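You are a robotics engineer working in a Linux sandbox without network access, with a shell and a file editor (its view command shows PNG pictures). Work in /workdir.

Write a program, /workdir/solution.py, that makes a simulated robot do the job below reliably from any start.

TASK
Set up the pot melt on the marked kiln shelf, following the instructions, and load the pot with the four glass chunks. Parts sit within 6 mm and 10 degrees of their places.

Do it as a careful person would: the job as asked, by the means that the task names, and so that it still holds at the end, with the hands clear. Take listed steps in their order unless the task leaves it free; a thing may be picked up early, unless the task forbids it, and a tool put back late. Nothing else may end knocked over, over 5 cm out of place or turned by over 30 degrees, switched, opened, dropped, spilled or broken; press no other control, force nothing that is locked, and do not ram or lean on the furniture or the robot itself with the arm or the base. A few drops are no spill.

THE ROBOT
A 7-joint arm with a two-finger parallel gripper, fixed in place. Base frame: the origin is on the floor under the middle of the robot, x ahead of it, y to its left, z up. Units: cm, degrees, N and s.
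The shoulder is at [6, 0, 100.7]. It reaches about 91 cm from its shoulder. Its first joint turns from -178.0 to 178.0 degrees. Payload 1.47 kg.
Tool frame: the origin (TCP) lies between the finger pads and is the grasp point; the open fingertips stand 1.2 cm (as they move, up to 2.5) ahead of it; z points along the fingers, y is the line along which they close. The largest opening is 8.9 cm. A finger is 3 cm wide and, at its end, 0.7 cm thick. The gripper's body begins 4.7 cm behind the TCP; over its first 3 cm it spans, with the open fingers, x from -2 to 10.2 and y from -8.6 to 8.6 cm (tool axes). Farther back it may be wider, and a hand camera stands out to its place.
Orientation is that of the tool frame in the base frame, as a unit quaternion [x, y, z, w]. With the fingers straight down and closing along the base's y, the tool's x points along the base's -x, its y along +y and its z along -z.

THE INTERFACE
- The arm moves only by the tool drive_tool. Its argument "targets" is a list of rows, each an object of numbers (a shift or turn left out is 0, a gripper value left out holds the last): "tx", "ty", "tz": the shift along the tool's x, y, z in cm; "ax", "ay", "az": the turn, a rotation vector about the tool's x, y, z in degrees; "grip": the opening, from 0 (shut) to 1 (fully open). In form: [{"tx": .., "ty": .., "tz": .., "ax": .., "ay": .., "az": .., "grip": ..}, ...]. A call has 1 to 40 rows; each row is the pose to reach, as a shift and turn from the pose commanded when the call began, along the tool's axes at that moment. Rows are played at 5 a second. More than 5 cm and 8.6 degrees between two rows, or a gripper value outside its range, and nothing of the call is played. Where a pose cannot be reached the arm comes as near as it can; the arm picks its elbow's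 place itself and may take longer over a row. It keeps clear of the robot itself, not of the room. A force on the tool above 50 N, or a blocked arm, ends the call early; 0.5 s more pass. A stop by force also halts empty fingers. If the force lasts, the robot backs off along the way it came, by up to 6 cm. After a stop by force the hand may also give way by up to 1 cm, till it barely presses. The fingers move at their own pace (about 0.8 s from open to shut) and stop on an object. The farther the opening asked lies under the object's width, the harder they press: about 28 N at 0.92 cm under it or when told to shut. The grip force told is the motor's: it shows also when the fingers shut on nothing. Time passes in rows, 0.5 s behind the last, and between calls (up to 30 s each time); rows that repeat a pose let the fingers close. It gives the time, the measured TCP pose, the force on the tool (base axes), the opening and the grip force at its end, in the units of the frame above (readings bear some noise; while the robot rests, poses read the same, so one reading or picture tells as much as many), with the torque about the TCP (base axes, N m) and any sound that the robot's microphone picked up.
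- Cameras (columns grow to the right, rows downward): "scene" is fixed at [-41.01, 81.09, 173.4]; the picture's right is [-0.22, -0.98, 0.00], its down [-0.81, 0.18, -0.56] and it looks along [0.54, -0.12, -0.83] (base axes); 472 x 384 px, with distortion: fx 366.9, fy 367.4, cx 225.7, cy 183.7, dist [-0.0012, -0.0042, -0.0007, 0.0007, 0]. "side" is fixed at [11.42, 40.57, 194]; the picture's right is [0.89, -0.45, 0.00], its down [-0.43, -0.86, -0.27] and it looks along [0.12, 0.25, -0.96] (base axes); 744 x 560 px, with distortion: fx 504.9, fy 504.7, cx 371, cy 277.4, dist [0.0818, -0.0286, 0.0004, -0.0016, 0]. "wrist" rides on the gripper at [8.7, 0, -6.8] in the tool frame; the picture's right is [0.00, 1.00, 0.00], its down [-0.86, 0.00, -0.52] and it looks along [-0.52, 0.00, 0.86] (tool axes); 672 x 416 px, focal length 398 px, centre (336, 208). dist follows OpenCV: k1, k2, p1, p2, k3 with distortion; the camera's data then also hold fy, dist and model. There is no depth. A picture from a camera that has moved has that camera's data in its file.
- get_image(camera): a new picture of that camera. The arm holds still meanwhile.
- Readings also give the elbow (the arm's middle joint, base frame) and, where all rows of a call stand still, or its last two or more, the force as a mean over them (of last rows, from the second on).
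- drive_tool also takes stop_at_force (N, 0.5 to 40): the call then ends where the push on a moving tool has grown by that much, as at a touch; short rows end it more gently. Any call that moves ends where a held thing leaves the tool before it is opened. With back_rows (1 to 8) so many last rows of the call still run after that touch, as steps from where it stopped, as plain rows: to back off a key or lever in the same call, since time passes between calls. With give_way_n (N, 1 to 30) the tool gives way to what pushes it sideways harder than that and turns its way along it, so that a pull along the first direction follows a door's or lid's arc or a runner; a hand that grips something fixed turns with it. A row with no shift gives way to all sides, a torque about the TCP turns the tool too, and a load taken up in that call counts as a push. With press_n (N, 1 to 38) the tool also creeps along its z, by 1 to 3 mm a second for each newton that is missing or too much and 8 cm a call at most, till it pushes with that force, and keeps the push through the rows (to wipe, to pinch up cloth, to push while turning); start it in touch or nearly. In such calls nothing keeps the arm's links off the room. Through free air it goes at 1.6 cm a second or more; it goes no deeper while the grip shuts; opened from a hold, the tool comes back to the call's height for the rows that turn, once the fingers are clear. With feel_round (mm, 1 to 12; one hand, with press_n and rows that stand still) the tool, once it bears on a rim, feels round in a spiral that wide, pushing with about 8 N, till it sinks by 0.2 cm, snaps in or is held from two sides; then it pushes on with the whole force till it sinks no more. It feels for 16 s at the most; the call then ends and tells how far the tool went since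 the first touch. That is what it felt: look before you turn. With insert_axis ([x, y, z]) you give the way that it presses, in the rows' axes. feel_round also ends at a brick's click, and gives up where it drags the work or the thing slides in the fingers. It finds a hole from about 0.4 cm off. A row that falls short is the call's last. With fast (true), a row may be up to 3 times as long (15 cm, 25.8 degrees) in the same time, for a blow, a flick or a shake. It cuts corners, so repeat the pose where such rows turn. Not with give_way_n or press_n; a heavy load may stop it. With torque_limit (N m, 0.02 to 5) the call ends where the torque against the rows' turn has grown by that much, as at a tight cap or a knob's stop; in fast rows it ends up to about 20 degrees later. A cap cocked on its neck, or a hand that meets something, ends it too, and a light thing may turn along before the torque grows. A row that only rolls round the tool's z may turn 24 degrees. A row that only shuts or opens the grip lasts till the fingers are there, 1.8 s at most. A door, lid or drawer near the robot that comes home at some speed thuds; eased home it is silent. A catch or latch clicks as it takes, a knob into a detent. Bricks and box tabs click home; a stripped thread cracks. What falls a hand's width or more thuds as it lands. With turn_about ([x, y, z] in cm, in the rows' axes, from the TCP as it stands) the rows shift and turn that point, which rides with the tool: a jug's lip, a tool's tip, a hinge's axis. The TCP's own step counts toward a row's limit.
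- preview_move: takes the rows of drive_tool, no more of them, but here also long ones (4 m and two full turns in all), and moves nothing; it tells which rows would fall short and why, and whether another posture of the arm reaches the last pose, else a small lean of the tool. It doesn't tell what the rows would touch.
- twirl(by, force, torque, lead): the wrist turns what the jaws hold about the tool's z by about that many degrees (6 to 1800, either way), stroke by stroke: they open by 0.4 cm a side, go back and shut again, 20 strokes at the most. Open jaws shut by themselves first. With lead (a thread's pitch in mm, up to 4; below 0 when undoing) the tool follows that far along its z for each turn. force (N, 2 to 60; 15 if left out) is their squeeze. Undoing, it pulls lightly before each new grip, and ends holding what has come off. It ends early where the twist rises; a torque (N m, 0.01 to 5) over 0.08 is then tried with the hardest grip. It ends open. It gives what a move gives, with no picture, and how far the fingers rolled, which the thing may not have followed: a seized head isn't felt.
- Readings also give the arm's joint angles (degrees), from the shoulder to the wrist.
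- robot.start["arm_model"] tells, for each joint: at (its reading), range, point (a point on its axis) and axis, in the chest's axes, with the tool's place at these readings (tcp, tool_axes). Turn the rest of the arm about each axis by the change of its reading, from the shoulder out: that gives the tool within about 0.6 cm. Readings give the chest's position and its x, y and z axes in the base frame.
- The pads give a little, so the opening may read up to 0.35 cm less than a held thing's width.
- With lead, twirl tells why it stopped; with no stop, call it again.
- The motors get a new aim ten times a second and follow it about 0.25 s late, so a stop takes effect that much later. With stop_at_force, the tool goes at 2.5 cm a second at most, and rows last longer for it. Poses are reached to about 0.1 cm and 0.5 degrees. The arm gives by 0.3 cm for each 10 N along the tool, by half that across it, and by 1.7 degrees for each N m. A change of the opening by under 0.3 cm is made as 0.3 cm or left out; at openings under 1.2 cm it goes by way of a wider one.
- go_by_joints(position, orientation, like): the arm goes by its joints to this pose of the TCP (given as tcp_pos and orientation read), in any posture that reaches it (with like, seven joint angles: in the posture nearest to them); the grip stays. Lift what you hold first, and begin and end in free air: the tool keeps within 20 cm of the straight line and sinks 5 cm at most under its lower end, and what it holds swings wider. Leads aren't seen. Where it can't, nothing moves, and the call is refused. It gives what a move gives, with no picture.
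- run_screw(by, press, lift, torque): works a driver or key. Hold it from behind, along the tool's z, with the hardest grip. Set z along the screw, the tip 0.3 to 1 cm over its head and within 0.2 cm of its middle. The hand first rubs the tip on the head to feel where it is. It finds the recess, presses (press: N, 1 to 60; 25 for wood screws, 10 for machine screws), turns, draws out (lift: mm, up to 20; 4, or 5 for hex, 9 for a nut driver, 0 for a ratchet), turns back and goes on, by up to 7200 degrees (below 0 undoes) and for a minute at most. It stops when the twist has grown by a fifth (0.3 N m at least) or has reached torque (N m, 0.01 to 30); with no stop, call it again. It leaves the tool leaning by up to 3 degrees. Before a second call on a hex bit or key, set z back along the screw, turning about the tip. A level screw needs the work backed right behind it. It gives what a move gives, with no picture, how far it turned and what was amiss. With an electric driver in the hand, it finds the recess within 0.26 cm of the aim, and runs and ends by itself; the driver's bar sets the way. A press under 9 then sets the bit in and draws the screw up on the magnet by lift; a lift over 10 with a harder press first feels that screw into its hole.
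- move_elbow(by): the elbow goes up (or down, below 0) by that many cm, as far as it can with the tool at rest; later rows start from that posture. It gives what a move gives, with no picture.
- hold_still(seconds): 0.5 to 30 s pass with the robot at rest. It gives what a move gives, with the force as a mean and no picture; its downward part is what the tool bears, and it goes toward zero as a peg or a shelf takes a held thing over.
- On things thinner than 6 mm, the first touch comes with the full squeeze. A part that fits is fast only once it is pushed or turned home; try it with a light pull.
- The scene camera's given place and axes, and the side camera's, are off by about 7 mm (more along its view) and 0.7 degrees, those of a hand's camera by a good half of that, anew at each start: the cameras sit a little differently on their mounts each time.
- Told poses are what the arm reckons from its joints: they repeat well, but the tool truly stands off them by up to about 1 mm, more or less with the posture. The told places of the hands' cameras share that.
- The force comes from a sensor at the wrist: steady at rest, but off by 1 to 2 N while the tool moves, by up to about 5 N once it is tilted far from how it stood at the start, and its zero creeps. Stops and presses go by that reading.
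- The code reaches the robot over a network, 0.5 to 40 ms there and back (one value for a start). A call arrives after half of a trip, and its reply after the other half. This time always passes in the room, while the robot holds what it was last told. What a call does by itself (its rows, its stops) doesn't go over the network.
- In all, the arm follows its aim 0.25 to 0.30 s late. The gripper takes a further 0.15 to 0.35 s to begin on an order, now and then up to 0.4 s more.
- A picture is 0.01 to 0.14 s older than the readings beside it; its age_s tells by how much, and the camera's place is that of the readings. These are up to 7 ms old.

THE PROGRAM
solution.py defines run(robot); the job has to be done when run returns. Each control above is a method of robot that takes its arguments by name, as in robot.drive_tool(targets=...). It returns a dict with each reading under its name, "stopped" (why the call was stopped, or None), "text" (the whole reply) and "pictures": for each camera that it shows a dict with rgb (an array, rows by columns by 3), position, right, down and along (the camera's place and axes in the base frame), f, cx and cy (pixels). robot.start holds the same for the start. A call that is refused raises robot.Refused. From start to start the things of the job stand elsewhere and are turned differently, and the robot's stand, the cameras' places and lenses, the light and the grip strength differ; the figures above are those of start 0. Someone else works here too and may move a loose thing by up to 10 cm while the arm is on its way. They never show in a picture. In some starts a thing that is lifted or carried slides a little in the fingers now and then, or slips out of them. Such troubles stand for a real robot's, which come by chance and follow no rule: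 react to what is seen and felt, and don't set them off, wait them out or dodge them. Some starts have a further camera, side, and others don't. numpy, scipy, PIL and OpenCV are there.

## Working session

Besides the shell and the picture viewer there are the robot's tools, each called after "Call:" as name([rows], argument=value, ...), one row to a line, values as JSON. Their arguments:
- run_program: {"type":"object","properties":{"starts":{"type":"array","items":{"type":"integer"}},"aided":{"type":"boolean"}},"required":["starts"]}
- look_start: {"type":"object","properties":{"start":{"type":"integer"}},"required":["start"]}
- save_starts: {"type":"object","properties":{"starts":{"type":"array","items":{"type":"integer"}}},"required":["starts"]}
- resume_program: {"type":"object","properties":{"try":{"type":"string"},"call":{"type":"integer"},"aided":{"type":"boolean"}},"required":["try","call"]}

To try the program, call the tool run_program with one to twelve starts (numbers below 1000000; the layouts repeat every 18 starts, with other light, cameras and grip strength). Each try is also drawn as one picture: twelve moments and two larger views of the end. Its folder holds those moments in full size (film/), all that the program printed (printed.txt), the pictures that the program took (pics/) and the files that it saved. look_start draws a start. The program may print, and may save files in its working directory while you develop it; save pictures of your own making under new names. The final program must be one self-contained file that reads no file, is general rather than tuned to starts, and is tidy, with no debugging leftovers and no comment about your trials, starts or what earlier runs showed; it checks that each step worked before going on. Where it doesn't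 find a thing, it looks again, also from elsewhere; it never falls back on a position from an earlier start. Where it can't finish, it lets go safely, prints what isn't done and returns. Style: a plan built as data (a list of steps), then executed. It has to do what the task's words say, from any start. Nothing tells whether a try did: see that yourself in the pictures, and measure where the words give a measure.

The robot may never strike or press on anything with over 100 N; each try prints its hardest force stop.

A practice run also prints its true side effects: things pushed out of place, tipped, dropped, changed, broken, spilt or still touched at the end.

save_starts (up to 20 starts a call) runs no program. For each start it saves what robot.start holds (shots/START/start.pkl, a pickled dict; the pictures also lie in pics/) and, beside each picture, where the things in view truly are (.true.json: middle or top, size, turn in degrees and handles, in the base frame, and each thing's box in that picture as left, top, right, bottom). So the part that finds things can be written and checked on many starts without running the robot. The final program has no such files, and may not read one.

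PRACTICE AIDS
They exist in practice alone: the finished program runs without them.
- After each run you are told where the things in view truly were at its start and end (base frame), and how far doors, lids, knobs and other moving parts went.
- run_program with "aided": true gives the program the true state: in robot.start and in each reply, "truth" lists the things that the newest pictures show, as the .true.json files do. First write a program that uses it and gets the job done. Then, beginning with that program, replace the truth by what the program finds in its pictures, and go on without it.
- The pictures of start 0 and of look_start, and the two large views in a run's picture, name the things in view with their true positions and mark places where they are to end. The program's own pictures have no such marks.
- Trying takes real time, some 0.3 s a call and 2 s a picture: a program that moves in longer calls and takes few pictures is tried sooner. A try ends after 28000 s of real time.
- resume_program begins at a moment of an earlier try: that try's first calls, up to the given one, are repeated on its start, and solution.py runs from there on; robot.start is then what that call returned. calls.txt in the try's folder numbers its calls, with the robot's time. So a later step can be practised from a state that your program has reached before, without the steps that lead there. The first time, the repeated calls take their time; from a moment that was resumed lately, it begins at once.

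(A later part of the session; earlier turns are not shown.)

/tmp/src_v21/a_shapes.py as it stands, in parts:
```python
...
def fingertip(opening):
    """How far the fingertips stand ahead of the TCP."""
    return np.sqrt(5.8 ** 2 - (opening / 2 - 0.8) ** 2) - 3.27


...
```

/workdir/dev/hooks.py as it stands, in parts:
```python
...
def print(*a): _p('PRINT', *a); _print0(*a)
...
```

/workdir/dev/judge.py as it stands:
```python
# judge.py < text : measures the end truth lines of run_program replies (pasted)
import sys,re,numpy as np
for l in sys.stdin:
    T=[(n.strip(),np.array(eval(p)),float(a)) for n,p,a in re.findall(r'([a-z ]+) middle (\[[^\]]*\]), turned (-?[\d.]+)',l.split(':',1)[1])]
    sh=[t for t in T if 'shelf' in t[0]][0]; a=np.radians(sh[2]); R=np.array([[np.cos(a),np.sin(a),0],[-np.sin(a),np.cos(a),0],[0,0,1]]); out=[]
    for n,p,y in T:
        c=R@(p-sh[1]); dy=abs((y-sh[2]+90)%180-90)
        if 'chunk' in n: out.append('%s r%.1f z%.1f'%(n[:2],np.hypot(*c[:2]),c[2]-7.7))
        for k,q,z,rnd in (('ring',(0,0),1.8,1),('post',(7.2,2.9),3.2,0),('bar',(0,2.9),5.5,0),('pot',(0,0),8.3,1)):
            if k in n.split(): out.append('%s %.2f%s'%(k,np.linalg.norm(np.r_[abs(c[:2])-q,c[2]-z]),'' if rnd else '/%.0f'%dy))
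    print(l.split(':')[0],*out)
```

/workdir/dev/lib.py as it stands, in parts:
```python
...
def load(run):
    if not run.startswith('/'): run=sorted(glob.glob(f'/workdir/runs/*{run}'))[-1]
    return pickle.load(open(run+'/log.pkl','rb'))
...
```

Call:
run_program(starts=[103,104,105,106,107,108])

```text
start 103: the program ran to its end; ended at 657 s after 367 calls; force stops 0; side effects: none; picture: runs/023_start103/film.png
truly, at the start (base frame, cm): marked kiln shelf middle [50.7, 45.6, 69.2], turned -42.0 degrees; steel ring middle [36.5, 59.9, 69.6], turned 157.0 degrees; notched kiln post middle [27.1, 52.7, 71.0], turned -45.0 degrees; notched kiln post middle [13.1, 64.4, 71.0], turned -14.0 degrees; notched kiln post middle [21.7, 51.5, 71.0], turned -75.0 degrees; notched kiln post middle [22.1, 67.6, 71.0], turned -23.0 degrees; ceramic bar middle [38.9, 34.5, 69.1], turned -67.0 degrees; ceramic bar middle [55.7, 29.7, 69.1], turned 51.0 degrees; clay melt pot middle [72.5, 27.7, 71.3], turned 73.0 degrees; blue glass chunk middle [54.6, 18.7, 69.5], turned -49.0 degrees; white glass chunk middle [59.5, 14.9, 69.4], turned -32.0 degrees; green glass chunk middle [63.5, 21.2, 69.5], turned -18.0 degrees; yellow glass chunk middle [60.0, 25.8, 69.5], turned 99.0 degrees
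truly, at the end (base frame, cm): marked kiln shelf middle [50.7, 45.6, 69.2], turned -42.0 degrees; steel ring middle [50.9, 45.7, 71.0], turned -155.0 degrees; notched kiln post middle [58.1, 43.0, 72.4], turned -42.0 degrees; notched kiln post middle [43.5, 48.3, 72.4], turned -42.0 degrees; notched kiln post middle [47.3, 52.6, 72.4], turned -42.0 degrees; notched kiln post middle [54.2, 38.7, 72.4], turned -42.0 degrees; ceramic bar middle [52.6, 47.9, 74.7], turned 138.0 degrees; ceramic bar middle [48.8, 43.5, 74.7], turned -42.0 degrees; clay melt pot middle [50.8, 45.6, 77.5], turned 46.0 degrees; blue glass chunk middle [53.0, 46.1, 76.9], turned -34.0 degrees; white glass chunk middle [50.5, 47.4, 76.8], turned -46.0 degrees; green glass chunk middle [50.6, 44.0, 76.9], turned -41.0 degrees; yellow glass chunk middle [48.9, 45.7, 76.9], turned -130.0 degrees; glass kiln plug middle [45.9, 66.8, 79.5], turned -45.0 degrees; leaflet middle [75.8, 57.9, 81.8], turned -55.0 degrees; glass rod middle [56.1, 89.7, 86.8], turned -45.0 degrees
truly, parts that move: program dial turns from 0 (shut) to 240 (open) degrees: 0 at the start, 0 to 0 on the way, 0 at the end; kiln stop button slides from 0 (shut) to 3 (open) mm: -0 at the start, -0 to -0 on the way, -0 at the end; kiln power switch turns from 0 (shut) to 24 (open) degrees: 0 at the start, 0 to 0 on the way, 0 at the end
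A yellow chunk is not seen where it was; looking for it.
The pot melt is set up and loaded.

start 104: the program ran to its end; ended at 587 s after 341 calls; force stops 0; side effects: none; picture: runs/023_start104/film.png
truly, at the start (base frame, cm): marked kiln shelf middle [57.0, 46.5, 69.2], turned -57.0 degrees; steel ring middle [32.6, 49.3, 69.6], turned -36.0 degrees; notched kiln post middle [31.6, 71.4, 71.0], turned -34.0 degrees; notched kiln post middle [17.1, 60.4, 71.0], turned -50.0 degrees; notched kiln post middle [36.8, 69.4, 71.0], turned -82.0 degrees; notched kiln post middle [39.2, 63.1, 71.0], turned -33.0 degrees; ceramic bar middle [63.9, 31.1, 69.1], turned 46.0 degrees; ceramic bar middle [70.0, 32.6, 69.1], turned 44.0 degrees; clay melt pot middle [79.7, 28.6, 71.3], turned -49.0 degrees; blue glass chunk middle [62.7, 17.0, 69.5], turned -67.0 degrees; white glass chunk middle [68.6, 12.7, 69.4], turned -71.0 degrees; green glass chunk middle [72.1, 24.4, 69.5], turned -72.0 degrees; yellow glass chunk middle [43.9, 38.5, 69.5], turned -106.0 degrees
truly, at the end (base frame, cm): marked kiln shelf middle [57.0, 46.5, 69.2], turned -57.0 degrees; steel ring middle [57.0, 46.4, 71.0], turned -49.0 degrees; notched kiln post middle [58.6, 38.9, 72.4], turned -57.0 degrees; notched kiln post middle [63.5, 42.1, 72.4], turned -57.0 degrees; notched kiln post middle [50.7, 51.0, 72.4], turned -57.0 degrees; notched kiln post middle [55.6, 54.1, 72.4], turned -57.0 degrees; ceramic bar middle [54.7, 45.0, 74.7], turned 123.0 degrees; ceramic bar middle [59.6, 48.1, 74.7], turned 123.0 degrees; clay melt pot middle [57.2, 46.5, 77.5], turned -60.0 degrees; blue glass chunk middle [59.0, 46.7, 76.9], turned 29.0 degrees; white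 glass chunk middle [57.4, 48.4, 76.8], turned -145.0 degrees; green glass chunk middle [57.3, 43.9, 76.9], turned 120.0 degrees; yellow glass chunk middle [55.6, 46.5, 76.9], turned -146.0 degrees; glass kiln plug middle [53.0, 66.8, 79.5], turned -45.0 degrees; leaflet middle [84.0, 66.1, 81.8], turned -48.0 degrees; glass rod middle [63.1, 89.7, 86.8], turned -45.0 degrees
truly, parts that move: program dial turns from 0 (shut) to 240 (open) degrees: 0 at the start, 0 to 0 on the way, 0 at the end; kiln stop button slides from 0 (shut) to 3 (open) mm: -0 at the start, -0 to -0 on the way, -0 at the end; kiln power switch turns from 0 (shut) to 24 (open) degrees: 0 at the start, 0 to 0 on the way, 0 at the end
The pot melt is set up and loaded.

start 105: the program ran to its end; ended at 617 s after 364 calls; force stops 0; side effects: none; picture: runs/023_start105/film.png
truly, at the start (base frame, cm): marked kiln shelf middle [48.1, 37.5, 69.2], turned -143.0 degrees; steel ring middle [30.0, 48.8, 69.6], turned -56.0 degrees; notched kiln post middle [21.0, 43.8, 71.0], turned -77.0 degrees; notched kiln post middle [9.2, 54.9, 71.0], turned -66.0 degrees; notched kiln post middle [19.1, 38.9, 71.0], turned -35.0 degrees; notched kiln post middle [15.6, 49.1, 71.0], turned -19.0 degrees; ceramic bar middle [53.3, 22.8, 69.1], turned -138.0 degrees; ceramic bar middle [58.3, 22.3, 69.1], turned 45.0 degrees; clay melt pot middle [68.4, 18.4, 71.3], turned 97.0 degrees; blue glass chunk middle [53.5, 12.3, 69.5], turned -83.0 degrees; white glass chunk middle [51.4, 6.7, 69.4], turned -49.0 degrees; green glass chunk middle [57.4, 14.9, 69.5], turned -38.0 degrees; yellow glass chunk middle [32.2, 33.8, 69.5], turned -115.0 degrees; glass kiln plug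 middle [42.4, 56.2, 79.5], turned -45.0 degrees; glass kiln cord middle [26.3, 65.6, 69.7]; program dial middle [-3.6, 77.4, 87.8], turned to 0.0 degrees (shut 0.0, open 240.0)
truly, at the end (base frame, cm): marked kiln shelf middle [48.2, 37.5, 69.2], turned -143.0 degrees; steel ring middle [48.2, 37.4, 71.0], turned -19.0 degrees; notched kiln post middle [44.2, 30.9, 72.4], turned -143.0 degrees; notched kiln post middle [55.6, 39.5, 72.4], turned 37.0 degrees; notched kiln post middle [52.3, 44.1, 72.4], turned -143.0 degrees; notched kiln post middle [40.7, 35.5, 72.4], turned -143.0 degrees; ceramic bar middle [46.5, 39.7, 74.7], turned -143.0 degrees; ceramic bar middle [49.9, 35.1, 74.7], turned 37.0 degrees; clay melt pot middle [48.2, 37.3, 77.5], turned 89.0 degrees; blue glass chunk middle [49.0, 39.0, 76.9], turned -51.0 degrees; white glass chunk middle [46.3, 37.3, 76.8], turned 35.0 degrees; green glass chunk middle [50.9, 37.2, 76.9], turned -144.0 degrees; yellow glass chunk middle [48.2, 35.7, 76.9], turned 123.0 degrees; glass kiln plug middle [42.4, 56.2, 79.5], turned -45.0 degrees; leaflet middle [75.2, 51.7, 81.8], turned -38.0 degrees; glass rod middle [52.5, 79.1, 86.8], turned -45.0 degrees
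truly, parts that move: program dial turns from 0 (shut) to 240 (open) degrees: 0 at the start, 0 to 0 on the way, 0 at the end; kiln power switch turns from 0 (shut) to 24 (open) degrees: 0 at the start, 0 to 0 on the way, 0 at the end
Putting a bar in the far notches: the bar was not where it had been.
The pot melt is set up and loaded.

start 106: the program ran to its end; ended at 632 s after 348 calls; force stops 0; side effects: none; picture: runs/023_start106/film.png
truly, at the start (base frame, cm): marked kiln shelf middle [49.6, 41.2, 69.2], turned -39.0 degrees; steel ring middle [26.4, 42.8, 69.6], turned 132.0 degrees; notched kiln post middle [18.9, 53.1, 71.0], turned -66.0 degrees; notched kiln post middle [10.8, 59.6, 71.0], turned -20.0 degrees; notched kiln post middle [23.7, 58.9, 71.0], turned -42.0 degrees; notched kiln post middle [28.5, 55.8, 71.0], turned -39.0 degrees; ceramic bar middle [61.2, 32.4, 69.1], turned 57.0 degrees; ceramic bar middle [41.7, 23.6, 69.1], turned -57.0 degrees; clay melt pot middle [71.2, 21.4, 71.3], turned -61.0 degrees; blue glass chunk middle [63.5, 15.0, 69.5], turned -81.0 degrees; white glass chunk middle [67.3, 12.4, 69.4], turned -57.0 degrees; green glass chunk middle [51.8, 14.6, 69.5], turned -40.0 degrees; yellow glass chunk middle [51.5, 23.2, 69.5], turned -155.0 degrees
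truly, at the end (base frame, cm): marked kiln shelf middle [49.6, 41.2, 69.2], turned -39.0 degrees; steel ring middle [49.7, 41.2, 71.0], turned 107.0 degrees; notched kiln post middle [45.9, 47.9, 72.4], turned 141.0 degrees; notched kiln post middle [53.5, 34.5, 72.4], turned -39.0 degrees; notched kiln post middle [42.2, 43.4, 72.4], turned -39.0 degrees; notched kiln post middle [57.1, 38.9, 72.4], turned 141.0 degrees; ceramic bar middle [47.9, 39.0, 74.7], turned -39.0 degrees; ceramic bar middle [51.5, 43.4, 74.7], turned 141.0 degrees; clay melt pot middle [49.6, 41.2, 77.5], turned -86.0 degrees; blue glass chunk middle [52.4, 40.9, 77.0], turned 146.0 degrees; white glass chunk middle [49.9, 42.6, 76.8], turned -131.0 degrees; green glass chunk middle [49.7, 39.2, 76.9], turned -26.0 degrees; yellow glass chunk middle [48.0, 41.1, 76.9], turned -40.0 degrees; glass kiln plug middle [45.9, 59.8, 79.5], turned -45.0 degrees; leaflet middle [77.7, 48.0, 81.8], turned -49.0 degrees; glass rod middle [56.1, 82.6, 86.8], turned -45.0 degrees
truly, parts that move: program dial turns from 0 (shut) to 240 (open) degrees: 0 at the start, 0 to 0 on the way, 0 at the end; kiln power switch turns from 0 (shut) to 24 (open) degrees: 0 at the start, 0 to 0 on the way, 0 at the end; kiln stop button slides from 0 (shut) to 3 (open) mm: -0 at the start, -0 to -0 on the way, -0 at the end
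The pot melt is set up and loaded.

start 107: the program ran to its end; ended at 570 s after 340 calls; force stops 0; side effects: none; picture: runs/023_start107/film.png
truly, at the start (base frame, cm): marked kiln shelf middle [41.9, 24.5, 69.2], turned 44.0 degrees; steel ring middle [24.0, 36.3, 69.6], turned -38.0 degrees; notched kiln post middle [14.3, 41.0, 71.0], turned -32.0 degrees; notched kiln post middle [8.2, 43.5, 71.0], turned -78.0 degrees; notched kiln post middle [30.0, 50.5, 71.0], turned -52.0 degrees; notched kiln post middle [20.3, 51.4, 71.0], turned -61.0 degrees; ceramic bar middle [54.2, 15.7, 69.1], turned 48.0 degrees; ceramic bar middle [58.3, 15.2, 69.1], turned 45.0 degrees; clay melt pot middle [67.9, 12.0, 71.3], turned -121.0 degrees; blue glass chunk middle [55.4, 1.4, 69.5], turned -57.0 degrees; white glass chunk middle [61.8, -0.3, 69.4], turned -65.0 degrees; green glass chunk middle [58.0, 7.9, 69.5], turned -27.0 degrees; yellow glass chunk middle [45.8, 5.8, 69.5], turned 111.0 degrees
truly, at the end (base frame, cm): marked kiln shelf middle [41.9, 24.5, 69.2], turned 44.0 degrees; steel ring middle [41.8, 24.4, 71.0], turned -69.0 degrees; notched kiln post middle [49.0, 27.4, 72.4], turned -136.0 degrees; notched kiln post middle [34.7, 21.6, 72.4], turned -136.0 degrees; notched kiln post middle [38.8, 17.4, 72.4], turned -136.0 degrees; notched kiln post middle [45.1, 31.5, 72.4], turned -136.0 degrees; ceramic bar middle [40.0, 26.7, 74.7], turned 44.0 degrees; ceramic bar middle [43.9, 22.4, 74.7], turned 45.0 degrees; clay melt pot middle [41.8, 24.6, 77.5], turned -151.0 degrees; blue glass chunk middle [41.1, 22.2, 77.0], turned -62.0 degrees; white glass chunk middle [43.3, 24.0, 76.8], turned 30.0 degrees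; green glass chunk middle [40.1, 24.5, 76.9], turned -45.0 degrees; yellow glass chunk middle [42.0, 26.4, 76.9], turned 127.0 degrees; glass kiln plug middle [42.4, 49.1, 79.5], turned -45.0 degrees; leaflet middle [71.9, 39.3, 81.8], turned -51.0 degrees
truly, parts that move: program dial turns from 0 (shut) to 240 (open) degrees: 0 at the start, 0 to 0 on the way, 0 at the end; kiln power switch turns from 0 (shut) to 24 (open) degrees: 0 at the start, 0 to 0 on the way, 0 at the end
The pot melt is set up and loaded.

start 108: the program ran to its end; ended at 592 s after 348 calls; force stops 0; side effects: none; picture: runs/023_start108/film.png
truly, at the start (base frame, cm): marked kiln shelf middle [50.0, 49.2, 69.2], turned -38.0 degrees; steel ring middle [27.5, 52.7, 69.6], turned -41.0 degrees; notched kiln post middle [31.1, 65.4, 71.0], turned -35.0 degrees; notched kiln post middle [15.9, 55.5, 71.0], turned -67.0 degrees; notched kiln post middle [37.8, 64.8, 71.0], turned -69.0 degrees; notched kiln post middle [24.3, 74.9, 71.0], turned -34.0 degrees; ceramic bar middle [57.2, 37.8, 69.1], turned 45.0 degrees; ceramic bar middle [61.0, 34.7, 69.1], turned 58.0 degrees; clay melt pot middle [69.4, 28.1, 71.3], turned -47.0 degrees; blue glass chunk middle [58.5, 23.2, 69.5], turned -47.0 degrees; white glass chunk middle [60.6, 10.8, 69.4], turned -52.0 degrees; green glass chunk middle [51.2, 24.3, 69.5], turned -12.0 degrees; yellow glass chunk middle [46.0, 31.1, 69.5], turned 27.0 degrees; glass kiln plug middle [45.9, 66.8, 79.5], turned -45.0 degrees
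truly, at the end (base frame, cm): marked kiln shelf middle [50.0, 49.2, 69.2], turned -38.0 degrees; steel ring middle [50.1, 49.2, 71.0], turned -62.0 degrees; notched kiln post middle [57.5, 47.0, 72.4], turned 142.0 degrees; notched kiln post middle [46.0, 56.0, 72.4], turned -37.0 degrees; notched kiln post middle [42.5, 51.4, 72.4], turned -38.0 degrees; notched kiln post middle [54.0, 42.5, 72.4], turned -38.0 degrees; ceramic bar middle [48.3, 46.9, 74.7], turned -37.0 degrees; ceramic bar middle [51.8, 51.4, 74.7], turned -38.0 degrees; clay melt pot middle [50.0, 49.1, 77.5], turned -41.0 degrees; blue glass chunk middle [52.1, 49.7, 76.9], turned -38.0 degrees; white glass chunk middle [49.5, 50.7, 76.8], turned -38.0 degrees; green glass chunk middle [51.3, 47.0, 76.9], turned 36.0 degrees; yellow glass chunk middle [48.5, 48.7, 76.9], turned 54.0 degrees; glass kiln plug middle [45.9, 66.8, 79.5], turned -45.0 degrees; leaflet middle [78.5, 60.6, 81.8], turned -49.0 degrees; glass rod middle [56.1, 89.7, 86.8], turned -45.0 degrees
truly, parts that move: program dial turns from 0 (shut) to 240 (open) degrees: 0 at the start, 0 to 0 on the way, 0 at the end; kiln power switch turns from 0 (shut) to 24 (open) degrees: 0 at the start, 0 to 0 on the way, 0 at the end
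The pot melt is set up and loaded.
```

```bash
cd /workdir; cmp solution.py /tmp/solution_v21.py && echo same build; python3 dev/judge.py <<'E'
102: marked kiln shelf middle [45.2, 42.2, 69.2], turned -40.0 degrees; steel ring middle [45.4, 42.1, 71.0], turned 104.0 degrees; notched kiln post middle [52.7, 39.6, 72.4], turned -40.0 degrees; notched kiln post middle [38.0, 44.5, 72.4], turned -40.0 degrees; notched kiln post middle [49.0, 35.2, 72.4], turned -40.0 degrees; notched kiln post middle [41.6, 49.0, 72.4], turned -40.0 degrees; ceramic bar middle [43.4, 39.9, 74.7], turned 140.0 degrees; ceramic bar middle [47.2, 44.2, 74.7], turned -40.0 degrees; clay melt pot middle [45.4, 42.1, 77.5], turned 25.0 degrees; blue glass chunk middle [47.6, 42.3, 76.9], turned -49.0 degrees; white glass chunk middle [45.3, 43.9, 76.8], turned -47.0 degrees; green glass chunk middle [45.4, 40.5, 76.9], turned 53.0 degrees; yellow glass chunk middle [43.6, 42.0, 76.9], turned -131.0
103: marked kiln shelf middle [50.7, 45.6, 69.2], turned -42.0 degrees; steel ring middle [50.9, 45.7, 71.0], turned -155.0 degrees; notched kiln post middle [58.1, 43.0, 72.4], turned -42.0 degrees; notched kiln post middle [43.5, 48.3, 72.4], turned -42.0 degrees; notched kiln post middle [47.3, 52.6, 72.4], turned -42.0 degrees; notched kiln post middle [54.2, 38.7, 72.4], turned -42.0 degrees; ceramic bar middle [52.6, 47.9, 74.7], turned 138.0 degrees; ceramic bar middle [48.8, 43.5, 74.7], turned -42.0 degrees; clay melt pot middle [50.8, 45.6, 77.5], turned 46.0 degrees; blue glass chunk middle [53.0, 46.1, 76.9], turned -34.0 degrees; white glass chunk middle [50.5, 47.4, 76.8], turned -46.0 degrees; green glass chunk middle [50.6, 44.0, 76.9], turned -41.0 degrees; yellow glass chunk middle [48.9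, 45.7, 76.9], turned -130.0
104: marked kiln shelf middle [57.0, 46.5, 69.2], turned -57.0 degrees; steel ring middle [57.0, 46.4, 71.0], turned -49.0 degrees; notched kiln post middle [58.6, 38.9, 72.4], turned -57.0 degrees; notched kiln post middle [63.5, 42.1, 72.4], turned -57.0 degrees; notched kiln post middle [50.7, 51.0, 72.4], turned -57.0 degrees; notched kiln post middle [55.6, 54.1, 72.4], turned -57.0 degrees; ceramic bar middle [54.7, 45.0, 74.7], turned 123.0 degrees; ceramic bar middle [59.6, 48.1, 74.7], turned 123.0 degrees; clay melt pot middle [57.2, 46.5, 77.5], turned -60.0 degrees; blue glass chunk middle [59.0, 46.7, 76.9], turned 29.0 degrees; white glass chunk middle [57.4, 48.4, 76.8], turned -145.0 degrees; green glass chunk middle [57.3, 43.9, 76.9], turned 120.0 degrees; yellow glass chunk middle [55.6, 46.5, 76.9], turned -146.0
105: marked kiln shelf middle [48.2, 37.5, 69.2], turned -143.0 degrees; steel ring middle [48.2, 37.4, 71.0], turned -19.0 degrees; notched kiln post middle [44.2, 30.9, 72.4], turned -143.0 degrees; notched kiln post middle [55.6, 39.5, 72.4], turned 37.0 degrees; notched kiln post middle [52.3, 44.1, 72.4], turned -143.0 degrees; notched kiln post middle [40.7, 35.5, 72.4], turned -143.0 degrees; ceramic bar middle [46.5, 39.7, 74.7], turned -143.0 degrees; ceramic bar middle [49.9, 35.1, 74.7], turned 37.0 degrees; clay melt pot middle [48.2, 37.3, 77.5], turned 89.0 degrees; blue glass chunk middle [49.0, 39.0, 76.9], turned -51.0 degrees; white glass chunk middle [46.3, 37.3, 76.8], turned 35.0 degrees; green glass chunk middle [50.9, 37.2, 76.9], turned -144.0 degrees; yellow glass chunk middle [48.2, 35.7, 76.9], turned 123.0
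106: marked kiln shelf middle [49.6, 41.2, 69.2], turned -39.0 degrees; steel ring middle [49.7, 41.2, 71.0], turned 107.0 degrees; notched kiln post middle [45.9, 47.9, 72.4], turned 141.0 degrees; notched kiln post middle [53.5, 34.5, 72.4], turned -39.0 degrees; notched kiln post middle [42.2, 43.4, 72.4], turned -39.0 degrees; notched kiln post middle [57.1, 38.9, 72.4], turned 141.0 degrees; ceramic bar middle [47.9, 39.0, 74.7], turned -39.0 degrees; ceramic bar middle [51.5, 43.4, 74.7], turned 141.0 degrees; clay melt pot middle [49.6, 41.2, 77.5], turned -86.0 degrees; blue glass chunk middle [52.4, 40.9, 77.0], turned 146.0 degrees; white glass chunk middle [49.9, 42.6, 76.8], turned -131.0 degrees; green glass chunk middle [49.7, 39.2, 76.9], turned -26.0 degrees; yellow glass chunk middle [48.0, 41.1, 76.9], turned -40.0
107: marked kiln shelf middle [41.9, 24.5, 69.2], turned 44.0 degrees; steel ring middle [41.8, 24.4, 71.0], turned -69.0 degrees; notched kiln post middle [49.0, 27.4, 72.4], turned -136.0 degrees; notched kiln post middle [34.7, 21.6, 72.4], turned -136.0 degrees; notched kiln post middle [38.8, 17.4, 72.4], turned -136.0 degrees; notched kiln post middle [45.1, 31.5, 72.4], turned -136.0 degrees; ceramic bar middle [40.0, 26.7, 74.7], turned 44.0 degrees; ceramic bar middle [43.9, 22.4, 74.7], turned 45.0 degrees; clay melt pot middle [41.8, 24.6, 77.5], turned -151.0 degrees; blue glass chunk middle [41.1, 22.2, 77.0], turned -62.0 degrees; white glass chunk middle [43.3, 24.0, 76.8], turned 30.0 degrees; green glass chunk middle [40.1, 24.5, 76.9], turned -45.0 degrees; yellow glass chunk middle [42.0, 26.4, 76.9], turned 127.0
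108: marked kiln shelf middle [50.0, 49.2, 69.2], turned -38.0 degrees; steel ring middle [50.1, 49.2, 71.0], turned -62.0 degrees; notched kiln post middle [57.5, 47.0, 72.4], turned 142.0 degrees; notched kiln post middle [46.0, 56.0, 72.4], turned -37.0 degrees; notched kiln post middle [42.5, 51.4, 72.4], turned -38.0 degrees; notched kiln post middle [54.0, 42.5, 72.4], turned -38.0 degrees; ceramic bar middle [48.3, 46.9, 74.7], turned -37.0 degrees; ceramic bar middle [51.8, 51.4, 74.7], turned -38.0 degrees; clay melt pot middle [50.0, 49.1, 77.5], turned -41.0 degrees; blue glass chunk middle [52.1, 49.7, 76.9], turned -38.0 degrees; white glass chunk middle [49.5, 50.7, 76.8], turned -38.0 degrees; green glass chunk middle [51.3, 47.0, 76.9], turned 36.0 degrees; yellow glass chunk middle [48.5, 48.7, 76.9], turned 54.0
E
```

```text
same build
102 ring 0.22 post 0.23/0 post 0.21/0 post 0.21/0 post 0.07/0 bar 0.10/0 bar 0.26/0 pot 0.22 bl r2.4 z0.0 wh r1.7 z-0.1 gr r1.7 z0.0 ye r1.6 z0.0
103 ring 0.22 post 0.13/0 post 0.10/0 post 0.03/0 post 0.12/0 bar 0.15/0 bar 0.07/0 pot 0.10 bl r2.4 z0.0 wh r1.8 z-0.1 gr r1.6 z0.0 ye r1.8 z0.0
104 ring 0.10 post 0.11/0 post 0.16/0 post 0.07/0 post 0.09/0 bar 0.15/0 bar 0.17/0 pot 0.20 bl r2.0 z0.0 wh r1.9 z-0.1 gr r2.6 z0.0 ye r1.4 z0.0
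105 ring 0.10 post 0.05/0 post 0.10/0 post 0.11/0 post 0.02/0 bar 0.12/0 bar 0.10/0 pot 0.20 bl r1.7 z0.0 wh r1.9 z-0.1 gr r2.7 z0.0 ye r1.8 z0.0
106 ring 0.10 post 0.11/0 post 0.15/0 post 0.08/0 post 0.08/0 bar 0.14/0 bar 0.09/0 pot 0.00 bl r2.8 z0.1 wh r1.4 z-0.1 gr r2.0 z0.0 ye r1.6 z0.0
107 ring 0.14 post 0.10/0 post 0.02/0 post 0.07/0 post 0.09/0 bar 0.16/0 bar 0.02/1 pot 0.14 bl r2.4 z0.1 wh r1.5 z-0.1 gr r1.8 z0.0 ye r1.9 z0.0
108 ring 0.10 post 0.07/0 post 0.14/1 post 0.07/0 post 0.11/0 bar 0.09/1 bar 0.09/0 pot 0.10 bl r2.2 z0.0 wh r1.6 z-0.1 gr r2.6 z0.0 ye r1.6 z0.0
```

View /workdir/runs/023_start105/film.png

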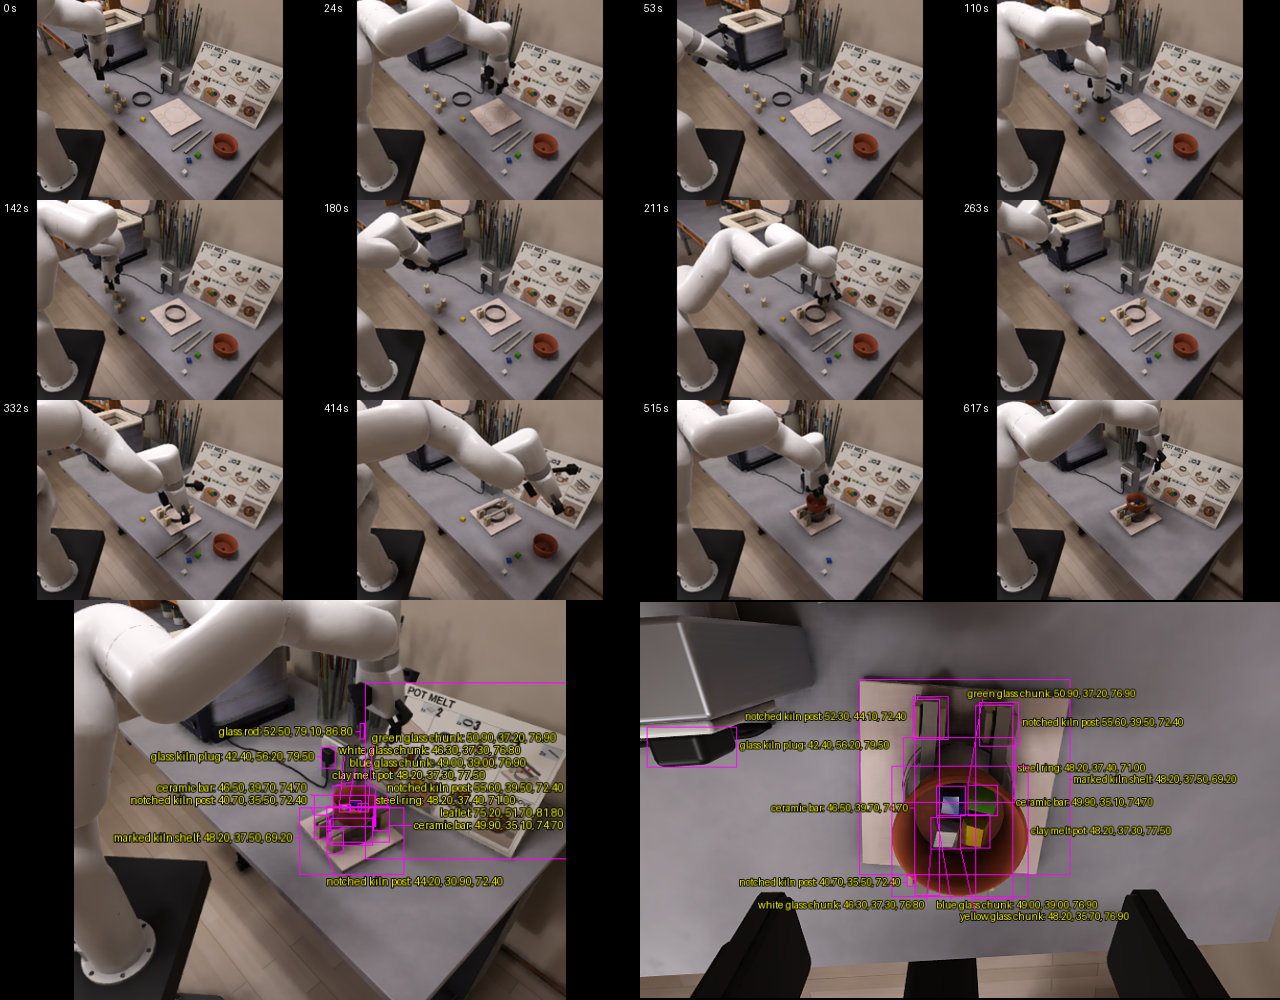

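```bash
cd /workdir; ls pics | head -30; ls runs | head -8; ls runs/001*/pics runs/002*/pics 2>/dev/null | head -40
```

```text
002_start10
003_start10
004_start2
005_start0
005_start1
005_start2
005_start3
005_start4
runs/002_start10/pics:
000_scene.json
000_scene.png
000_side.json
000_side.png
000_wrist.json
000_wrist.png
```

```bash
cd /workdir; ls -d runs/*0 | head; ls /tmp/*.png | head -40; ls runs/003_start10 runs/003_start10/pics runs/004_start2 runs/004_start2/pics | head -80; ls -R pics | head
```

```text
runs/002_start10
runs/003_start10
runs/005_start0
runs/009_start0
runs/015_start10
runs/016_start0
runs/017_start20
runs/019_start100
/tmp/a.png
/tmp/b.png
/tmp/c_blue.png
/tmp/c_green.png
/tmp/c_white.png
/tmp/c_yellow.png
/tmp/d.png
runs/003_start10:
calls.txt
card_l.pkl
card_r.pkl
chunks.pkl
film
film.png
pics
posts_b.pkl
posts_c.pkl
posts_top.pkl
pot.pkl
pot_top.pkl
printed.txt
ring.pkl
s0.pkl
scene1.pkl
scene2.pkl
shelf_b.pkl
shelf_top.pkl
side1.pkl
side2.pkl
solution.py

runs/003_start10/pics:
000_scene.json
000_scene.png
000_side.json
000_side.png
000_wrist.json
000_wrist.png
004_wrist.json
004_wrist.png
006_wrist.json
006_wrist.png
007_scene.json
007_scene.png
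008_side.json
008_side.png
010_wrist.json
010_wrist.png
014_wrist.json
014_wrist.png
016_wrist.json
016_wrist.png
018_wrist.json
018_wrist.png
021_wrist.json
021_wrist.png
024_wrist.json
024_wrist.png
027_wrist.json
027_wrist.png
029_wrist.json
029_wrist.png
034_wrist.json
034_wrist.png
035_scene.json
035_scene.png
036_side.json
036_side.png
038_wrist.json
038_wrist.png

runs/004_start2:
a.pkl
b.pkl
c.pkl
calls.txt
d.pkl
film
film.png
pics
printed.txt
solution.py
w0.pkl
w13.pkl
w30.pkl
w50.pkl

pics:
```

```bash
cd /workdir; python3 - <<'E'
import pickle,numpy as np,cv2
t=[]
for n in ('card_l','card_r'):
    d=pickle.load(open(f'runs/003_start10/{n}.pkl','rb'))
    while 'rgb' not in d: d=d.get('pictures') or d.get('wrist')
    t.append(cv2.resize(np.asarray(d['rgb'])[...,:3],None,fx=1.4,fy=1.4,interpolation=cv2.INTER_CUBIC))
cv2.imwrite('/tmp/a.png',np.hstack(t)[...,::-1])
E
```

```text
(no output)
```

View /tmp/a.png

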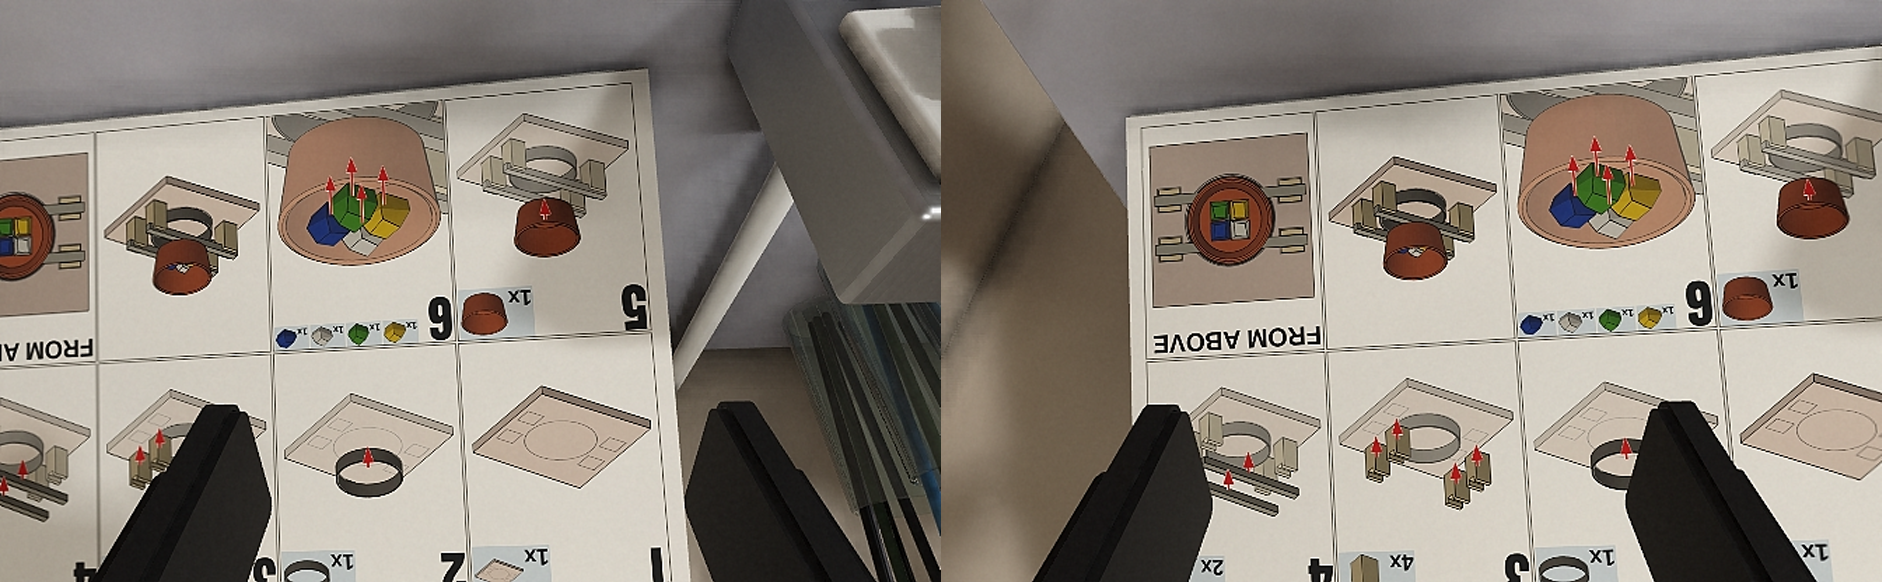

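```bash
cd /workdir; ls start0/pics shots | head -40; cat shots/0/pics/000_side.true.json 2>/dev/null | head -c 3500; echo; grep -h VERDICT runs/01[4-7]*/trace.txt runs/022*/trace.txt | sed 's/.*pot [0-9.]* //' | cut -c1-200; python3 -c "
import cv2,numpy as np
a=cv2.imread('start0/pics/000_side.png'); b=cv2.imread('start0/pics/000_scene.png')
a=cv2.resize(a,None,fx=1.4,fy=1.4); b=cv2.resize(b,None,fx=a.shape[0]/b.shape[0],fy=a.shape[0]/b.shape[0]); cv2.imwrite('/tmp/a.png',np.hstack([a,b[:a.shape[0]]]))"
```

```text
shots:
0
1
10
11
12
13
14
15
16
17
2
3
4
5
6
7
8
9

start0/pics:
000_scene.json
000_scene.png
000_side.json
000_side.png
000_wrist.json
000_wrist.png
{"time_s": 0.0, "things": [{"name": "marked kiln shelf", "centre": [50.0, 49.2, 69.2], "size": [19.0, 19.0, 1.4], "yaw": -38.0, "tilt": 0, "foot_top_z": [68.5, 69.9], "box": [455, 277, 542, 365]}, {"name": "steel ring", "centre": [27.5, 52.7, 69.6], "size": [10.5, 10.5, 2.2], "yaw": -41.0, "tilt": 0, "foot_top_z": [68.5, 70.7], "box": [391, 325, 434, 368]}, {"name": "notched kiln post", "centre": [31.1, 65.4, 71.0], "size": [2.6, 2.6, 5.0], "yaw": -35.0, "tilt": 0, "foot_top_z": [68.5, 73.5], "box": [396, 287, 409, 302]}, {"name": "notched kiln post", "centre": [15.9, 55.5, 71.0], "size": [2.6, 2.6, 5.0], "yaw": -67.0, "tilt": 0, "foot_top_z": [68.5, 73.5], "box": [358, 348, 373, 366]}, {"name": "notched kiln post", "centre": [37.8, 64.8, 71.0], "size": [2.6, 2.6, 5.0], "yaw": -69.0, "tilt": 0, "foot_top_z": [68.5, 73.5], "box": [419, 276, 435, 294]}, {"name": "notched kiln post", "centre": [24.3, 74.9, 71.0], "size": [2.6, 2.6, 5.0], "yaw": -34.0, "tilt": 0, "foot_top_z": [68.5, 73.5], "box": [355, 266, 367, 282]}, {"name": "ceramic bar", "centre": [57.2, 37.8, 69.1], "size": [18.0, 1.2, 1.2], "yaw": 45.0, "tilt":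 0, "foot_top_z": [68.5, 69.7], "box": [537, 312, 560, 384]}, {"name": "ceramic bar", "centre": [61.0, 34.7, 69.1], "size": [18.0, 1.2, 1.2], "yaw": 58.0, "tilt": 0, "foot_top_z": [68.5, 69.7], "box": [565, 316, 573, 390]}, {"name": "clay melt pot", "centre": [69.4, 28.1, 71.3], "size": [10.0, 9.8, 5.7], "yaw": -47.0, "tilt": 0, "foot_top_z": [68.5, 74.2], "box": [596, 337, 647, 381]}, {"name": "blue glass chunk", "centre": [58.5, 23.2, 69.5], "size": [2.3, 2.2, 2.0], "yaw": -47.0, "tilt": 0, "foot_top_z": [68.5, 70.5], "box": [581, 394, 593, 406]}, {"name": "white glass chunk", "centre": [60.6, 10.8, 69.4], "size": [2.2, 2.3, 1.9], "yaw": -52.0, "tilt": 0, "foot_top_z": [68.5, 70.4], "box": [619, 440, 632, 454]}, {"name": "green glass chunk", "centre": [51.2, 24.3, 69.5], "size": [2.2, 2.2, 2.1], "yaw": -12.0, "tilt": 0, "foot_top_z": [68.5, 70.6], "box": [551, 404, 565, 416]}, {"name": "yellow glass chunk", "centre": [46.0, 31.1, 69.5], "size": [2.2, 2.2, 1.9], "yaw": 27.0, "tilt": 0, "foot_top_z": [68.5, 70.4], "box": [517, 387, 531, 400]}]}
bl(1.6 1.8 0.0 a5 t0) wh(-1.9 1.1 -0.1 a-5 t0) gr(1.7 -1.5 0.0 a7 t0) ye(-0.9 -1.1 0.0 a5 t0)
bl(2.0 0.7 0.0 a-4 t0) wh(-1.9 1.2 -0.1 a19 t0) gr(1.3 -1.6 0.0 a2 t0) ye(-1.0 -1.7 0.0 a0 t0)
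bl(0.8 1.0 0.0 a-3 t0) wh(-1.9 1.0 -0.1 a3 t0) gr(2.8 -1.0 0.1 a17 t101) ye(-1.0 -1.4 0.0 a6 t0)
bl(-2.5 -1.0 0.1 a9 t109) wh(0.5 -1.5 -0.1 a-21 t0) gr(-0.8 1.5 0.0 a4 t0) ye(1.5 1.0 0.0 a2 t0)
bl(1.6 2.1 0.1 a31 t81) wh(-1.5 1.2 -0.1 a2 t0) gr(2.4 -0.7 -0.1 a12 t174) ye(-1.0 -1.1 0.0 a-4 t0)
bl(1.6 1.6 0.0 a5 t0) wh(-1.1 1.4 -0.1 a0 t0) gr(1.8 -0.8 0.0 a-8 t0) ye(-1.0 -1.1 0.0 a0 t0)
bl(1.4 1.5 0.0 a4 t0) wh(-1.3 1.8 -0.1 a4 t0) gr(0.8 -1.6 0.0 a2 t0) ye(-1.6 -1.2 0.0 a-1 t0)
bl(1.5 1.0 0.0 a-2 t0) wh(-1.0 1.8 -0.1 a-13 t0) gr(2.2 -1.4 0.0 a2 t106) ye(-0.9 -1.8 0.0 a-3 t0)
bl(-1.8 -0.5 0.0 a-2 t0) wh(1.3 -1.8 -0.1 a1 t0) gr(-1.6 1.9 0.0 a19 t106) ye(0.9 1.4 0.0 a-2 t0)
bl(1.6 1.8 0.6 a-32 t61) wh(-1.6 1.2 -0.1 a14 t0) gr(2.4 -0.7 0.0 a-10 t0) ye(-0.9 -1.3 0.0 a-5 t0)
bl(2.2 1.5 0.4 a-40 t72) wh(-0.2 1.5 -0.1 a-4 t0) gr(1.4 -0.9 0.0 a-14 t0) ye(-1.4 -1.2 0.0 a1 t0)
bl(2.5 1.2 0.1 a14 t112) wh(-0.6 2.6 -0.1 a-11 t174) gr(1.7 -1.3 0.0 a12 t0) ye(-1.3 -0.6 0.0 a5 t0)
bl(-1.2 -2.4 0.0 a-31 t114) wh(1.9 -1.0 -0.1 a-3 t0) gr(-1.4 0.8 0.0 a-3 t0) ye(1.3 1.2 0.0 a-3 t0)
bl(0.9 2.0 0.0 a1 t0) wh(-1.3 1.0 -0.1 a1 t0) gr(1.7 -0.6 0.0 a-1 t0) ye(-1.0 -1.3 0.0 a-3 t0)
bl(1.5 1.9 -0.1 a-15 t113) wh(-1.5 1.7 0.3 a-15 t39) gr(1.4 -1.4 0.0 a10 t0) ye(-1.1 -1.0 0.0 a3 t0)
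bl(0.9 0.7 0.0 a-1 t0) wh(-1.3 1.3 -0.1 a0 t0) gr(0.8 -1.5 0.0 a2 t0) ye(-1.5 -1.0 0.0 a0 t0)
bl(-1.3 -1.7 0.0 a3 t0) wh(1.3 -1.3 -0.1 a1 t0) gr(-1.4 1.1 0.0 a7 t0) ye(1.3 1.1 0.0 a-4 t0)
bl(22.8 -15.3 -7.4 a9 t0) wh(32.1 -23.8 -7.5 a14 t0) gr(16.3 -19.0 -7.4 a26 t0) ye(8.1 -16.8 -7.4 a-25 t0)
bl(2.2 1.5 0.4 a12 t57) wh(-0.4 1.4 -0.1 a-6 t0) gr(1.6 -1.2 0.0 a-10 t0) ye(-1.3 -1.0 0.0 a1 t0)
bl(1.6 0.7 0.0 a-2 t0) wh(-1.1 1.0 -0.1 a1 t0) gr(1.6 -1.6 0.0 a4 t0) ye(-1.3 -1.2 0.0 a-2 t0)
bl(1.6 1.7 0.1 a-4 t80) wh(-0.8 1.3 0.0 a9 t115) gr(2.2 -2.0 0.0 a0 t106) ye(-0.6 -1.2 -0.1 a3 t177)
bl(1.1 2.1 0.0 a-1 t0) wh(-1.1 1.1 -0.1 a-4 t0) gr(1.4 -0.5 0.0 a5 t0) ye(-1.1 -1.1 0.1 a1 t85)
bl(1.3 0.9 0.1 a6 t83) wh(-1.2 1.6 -0.1 a8 t0) gr(0.6 -1.4 0.0 a11 t108) ye(-1.5 -1.0 0.0 a1 t0)
bl(1.3 1.1 0.1 a28 t82) wh(-1.0 0.8 -0.1 a7 t0) gr(2.3 -1.3 0.0 a1 t106) ye(-0.7 -1.4 0.0 a-1 t0)
```

View /tmp/a.png

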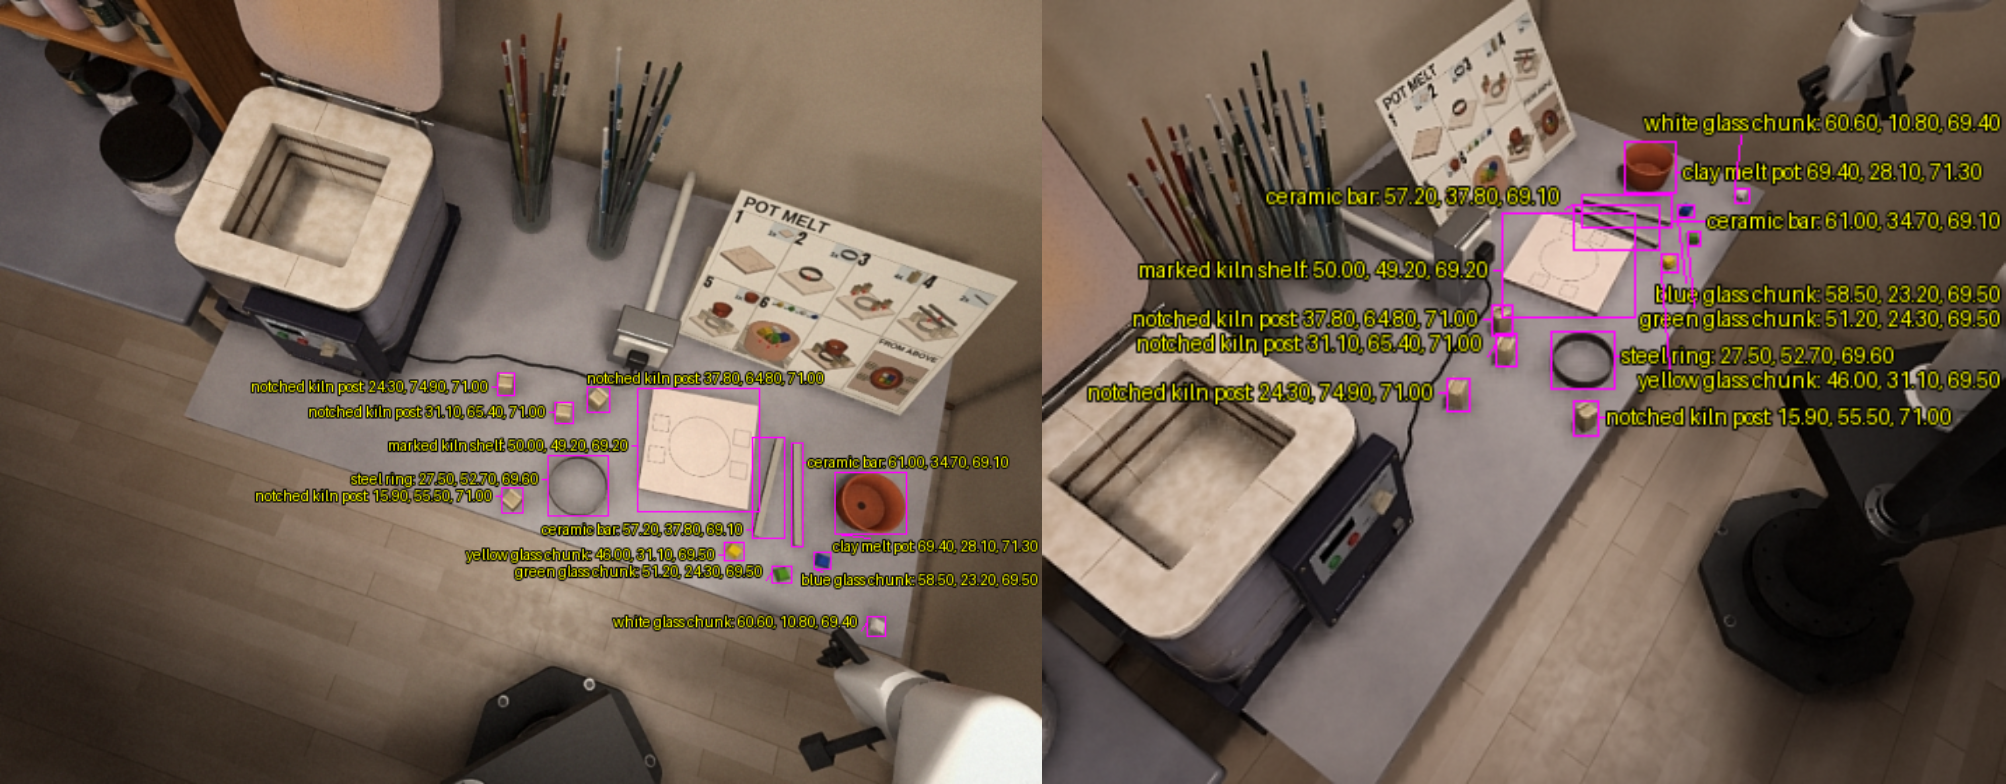

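```bash
cd /workdir; for d in runs/01[4-6]* runs/022*; do [ -f $d/trace.txt ] || continue; echo -n "$(basename $d) "; grep -E "chunk cost|release" $d/trace.txt | grep -A1 "chunk cost" | grep -v '^--' | awk '/chunk cost/{printf "%s tilt %s ", substr($2,1,2), $9} /release/{for(i=1;i<=NF;i++) if($i=="z") printf "h%.1f | ", $(i+1)-7.4}'; echo; done; cd dev; python3 - <<'E'
from lib import *
for w in (2.2,2.65): print(w,fingertip(w))
E
```

```text
014_start7 ye tilt 24/26 h0.8 | gr tilt 0/10 h2.4 | wh tilt 16/19 h2.4 | bl tilt 16/19 h2.4 | 
014_start8 ye tilt 24/26 h1.5 | gr tilt 16/19 h2.3 | wh tilt 16/19 h2.7 | bl tilt 16/19 h2.8 | 
014_start9 ye tilt 24/26 h1.2 | gr tilt 16/19 h2.4 | wh tilt 16/19 h2.4 | bl tilt 16/19 h2.4 | 
015_start10 ye tilt 8/13 h0.8 | gr tilt 0/10 h1.5 | wh tilt 0/10 h2.4 | bl tilt 0/10 h2.7 | 
015_start11 ye tilt 0/10 h0.8 | gr tilt 0/10 gr tilt 0/10 h2.3 | wh tilt 0/10 h2.3 | bl tilt 0/10 h2.4 | 
015_start12 ye tilt 8/13 h1.2 | gr tilt 0/10 h2.8 | wh tilt 0/10 h2.7 | bl tilt 0/10 h2.7 | 
015_start13 ye tilt 8/13 h0.8 | gr tilt 0/10 h2.0 | wh tilt 0/10 h2.8 | bl tilt 0/10 h2.8 | 
015_start14 ye tilt 0/10 h0.8 | gr tilt 8/13 h2.3 | wh tilt 0/10 h2.4 | bl tilt 0/10 h2.3 | 
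015_start15 ye tilt 8/13 h1.1 | gr tilt 0/10 h2.4 | wh tilt 0/10 h3.1 | bl tilt 0/10 h2.4 | 
016_start0 ye tilt 0/10 h1.6 | gr tilt 0/10 h2.3 | wh tilt 0/10 h2.4 | bl tilt 0/10 h2.4 | 
016_start1 ye tilt 8/13 h1.2 | gr tilt 0/10 h2.3 | wh tilt 0/10 wh tilt 0/10 wh tilt 14/10 wh tilt 0/10 wh tilt 14/11 wh tilt 0/10 wh tilt 0/10 wh tilt 0/10 h2.4 | bl tilt 0/10 h2.8 | 
016_start16 ye tilt 8/13 h1.2 | gr tilt 0/10 h2.3 | wh tilt 0/10 h2.3 | bl tilt 0/10 h3.1 | 
016_start17 ye tilt 8/13 h0.7 | gr tilt 8/13 gr tilt 8/13 h0.8 | wh tilt 0/10 h2.3 | bl tilt 0/10 h2.4 | 
016_start2 ye tilt 8/13 h0.8 | gr tilt 0/10 h2.4 | wh tilt 0/10 h2.7 | bl tilt 0/10 h2.4 | 
016_start3 ye tilt 8/13 h1.1 | gr tilt 0/10 h2.3 | wh tilt 0/10 h2.3 | bl tilt 0/10 h2.7 | 
016_start4 ye tilt 8/13 h0.8 | gr tilt 0/10 h1.6 | wh tilt 0/10 h2.3 | bl tilt 0/10 h1.6 | 
016_start5 
016_start6 ye tilt 8/13 h0.8 | gr tilt 0/10 h2.4 | wh tilt 0/10 h2.3 | bl tilt 0/10 h2.8 | 
022_start29 ye tilt 0/10 h1.7 | gr tilt 0/10 h2.8 | wh tilt 0/10 h2.3 | bl tilt 0/10 h2.5 | 
2.2 2.522236183029832
2.65 2.50619035351156
```

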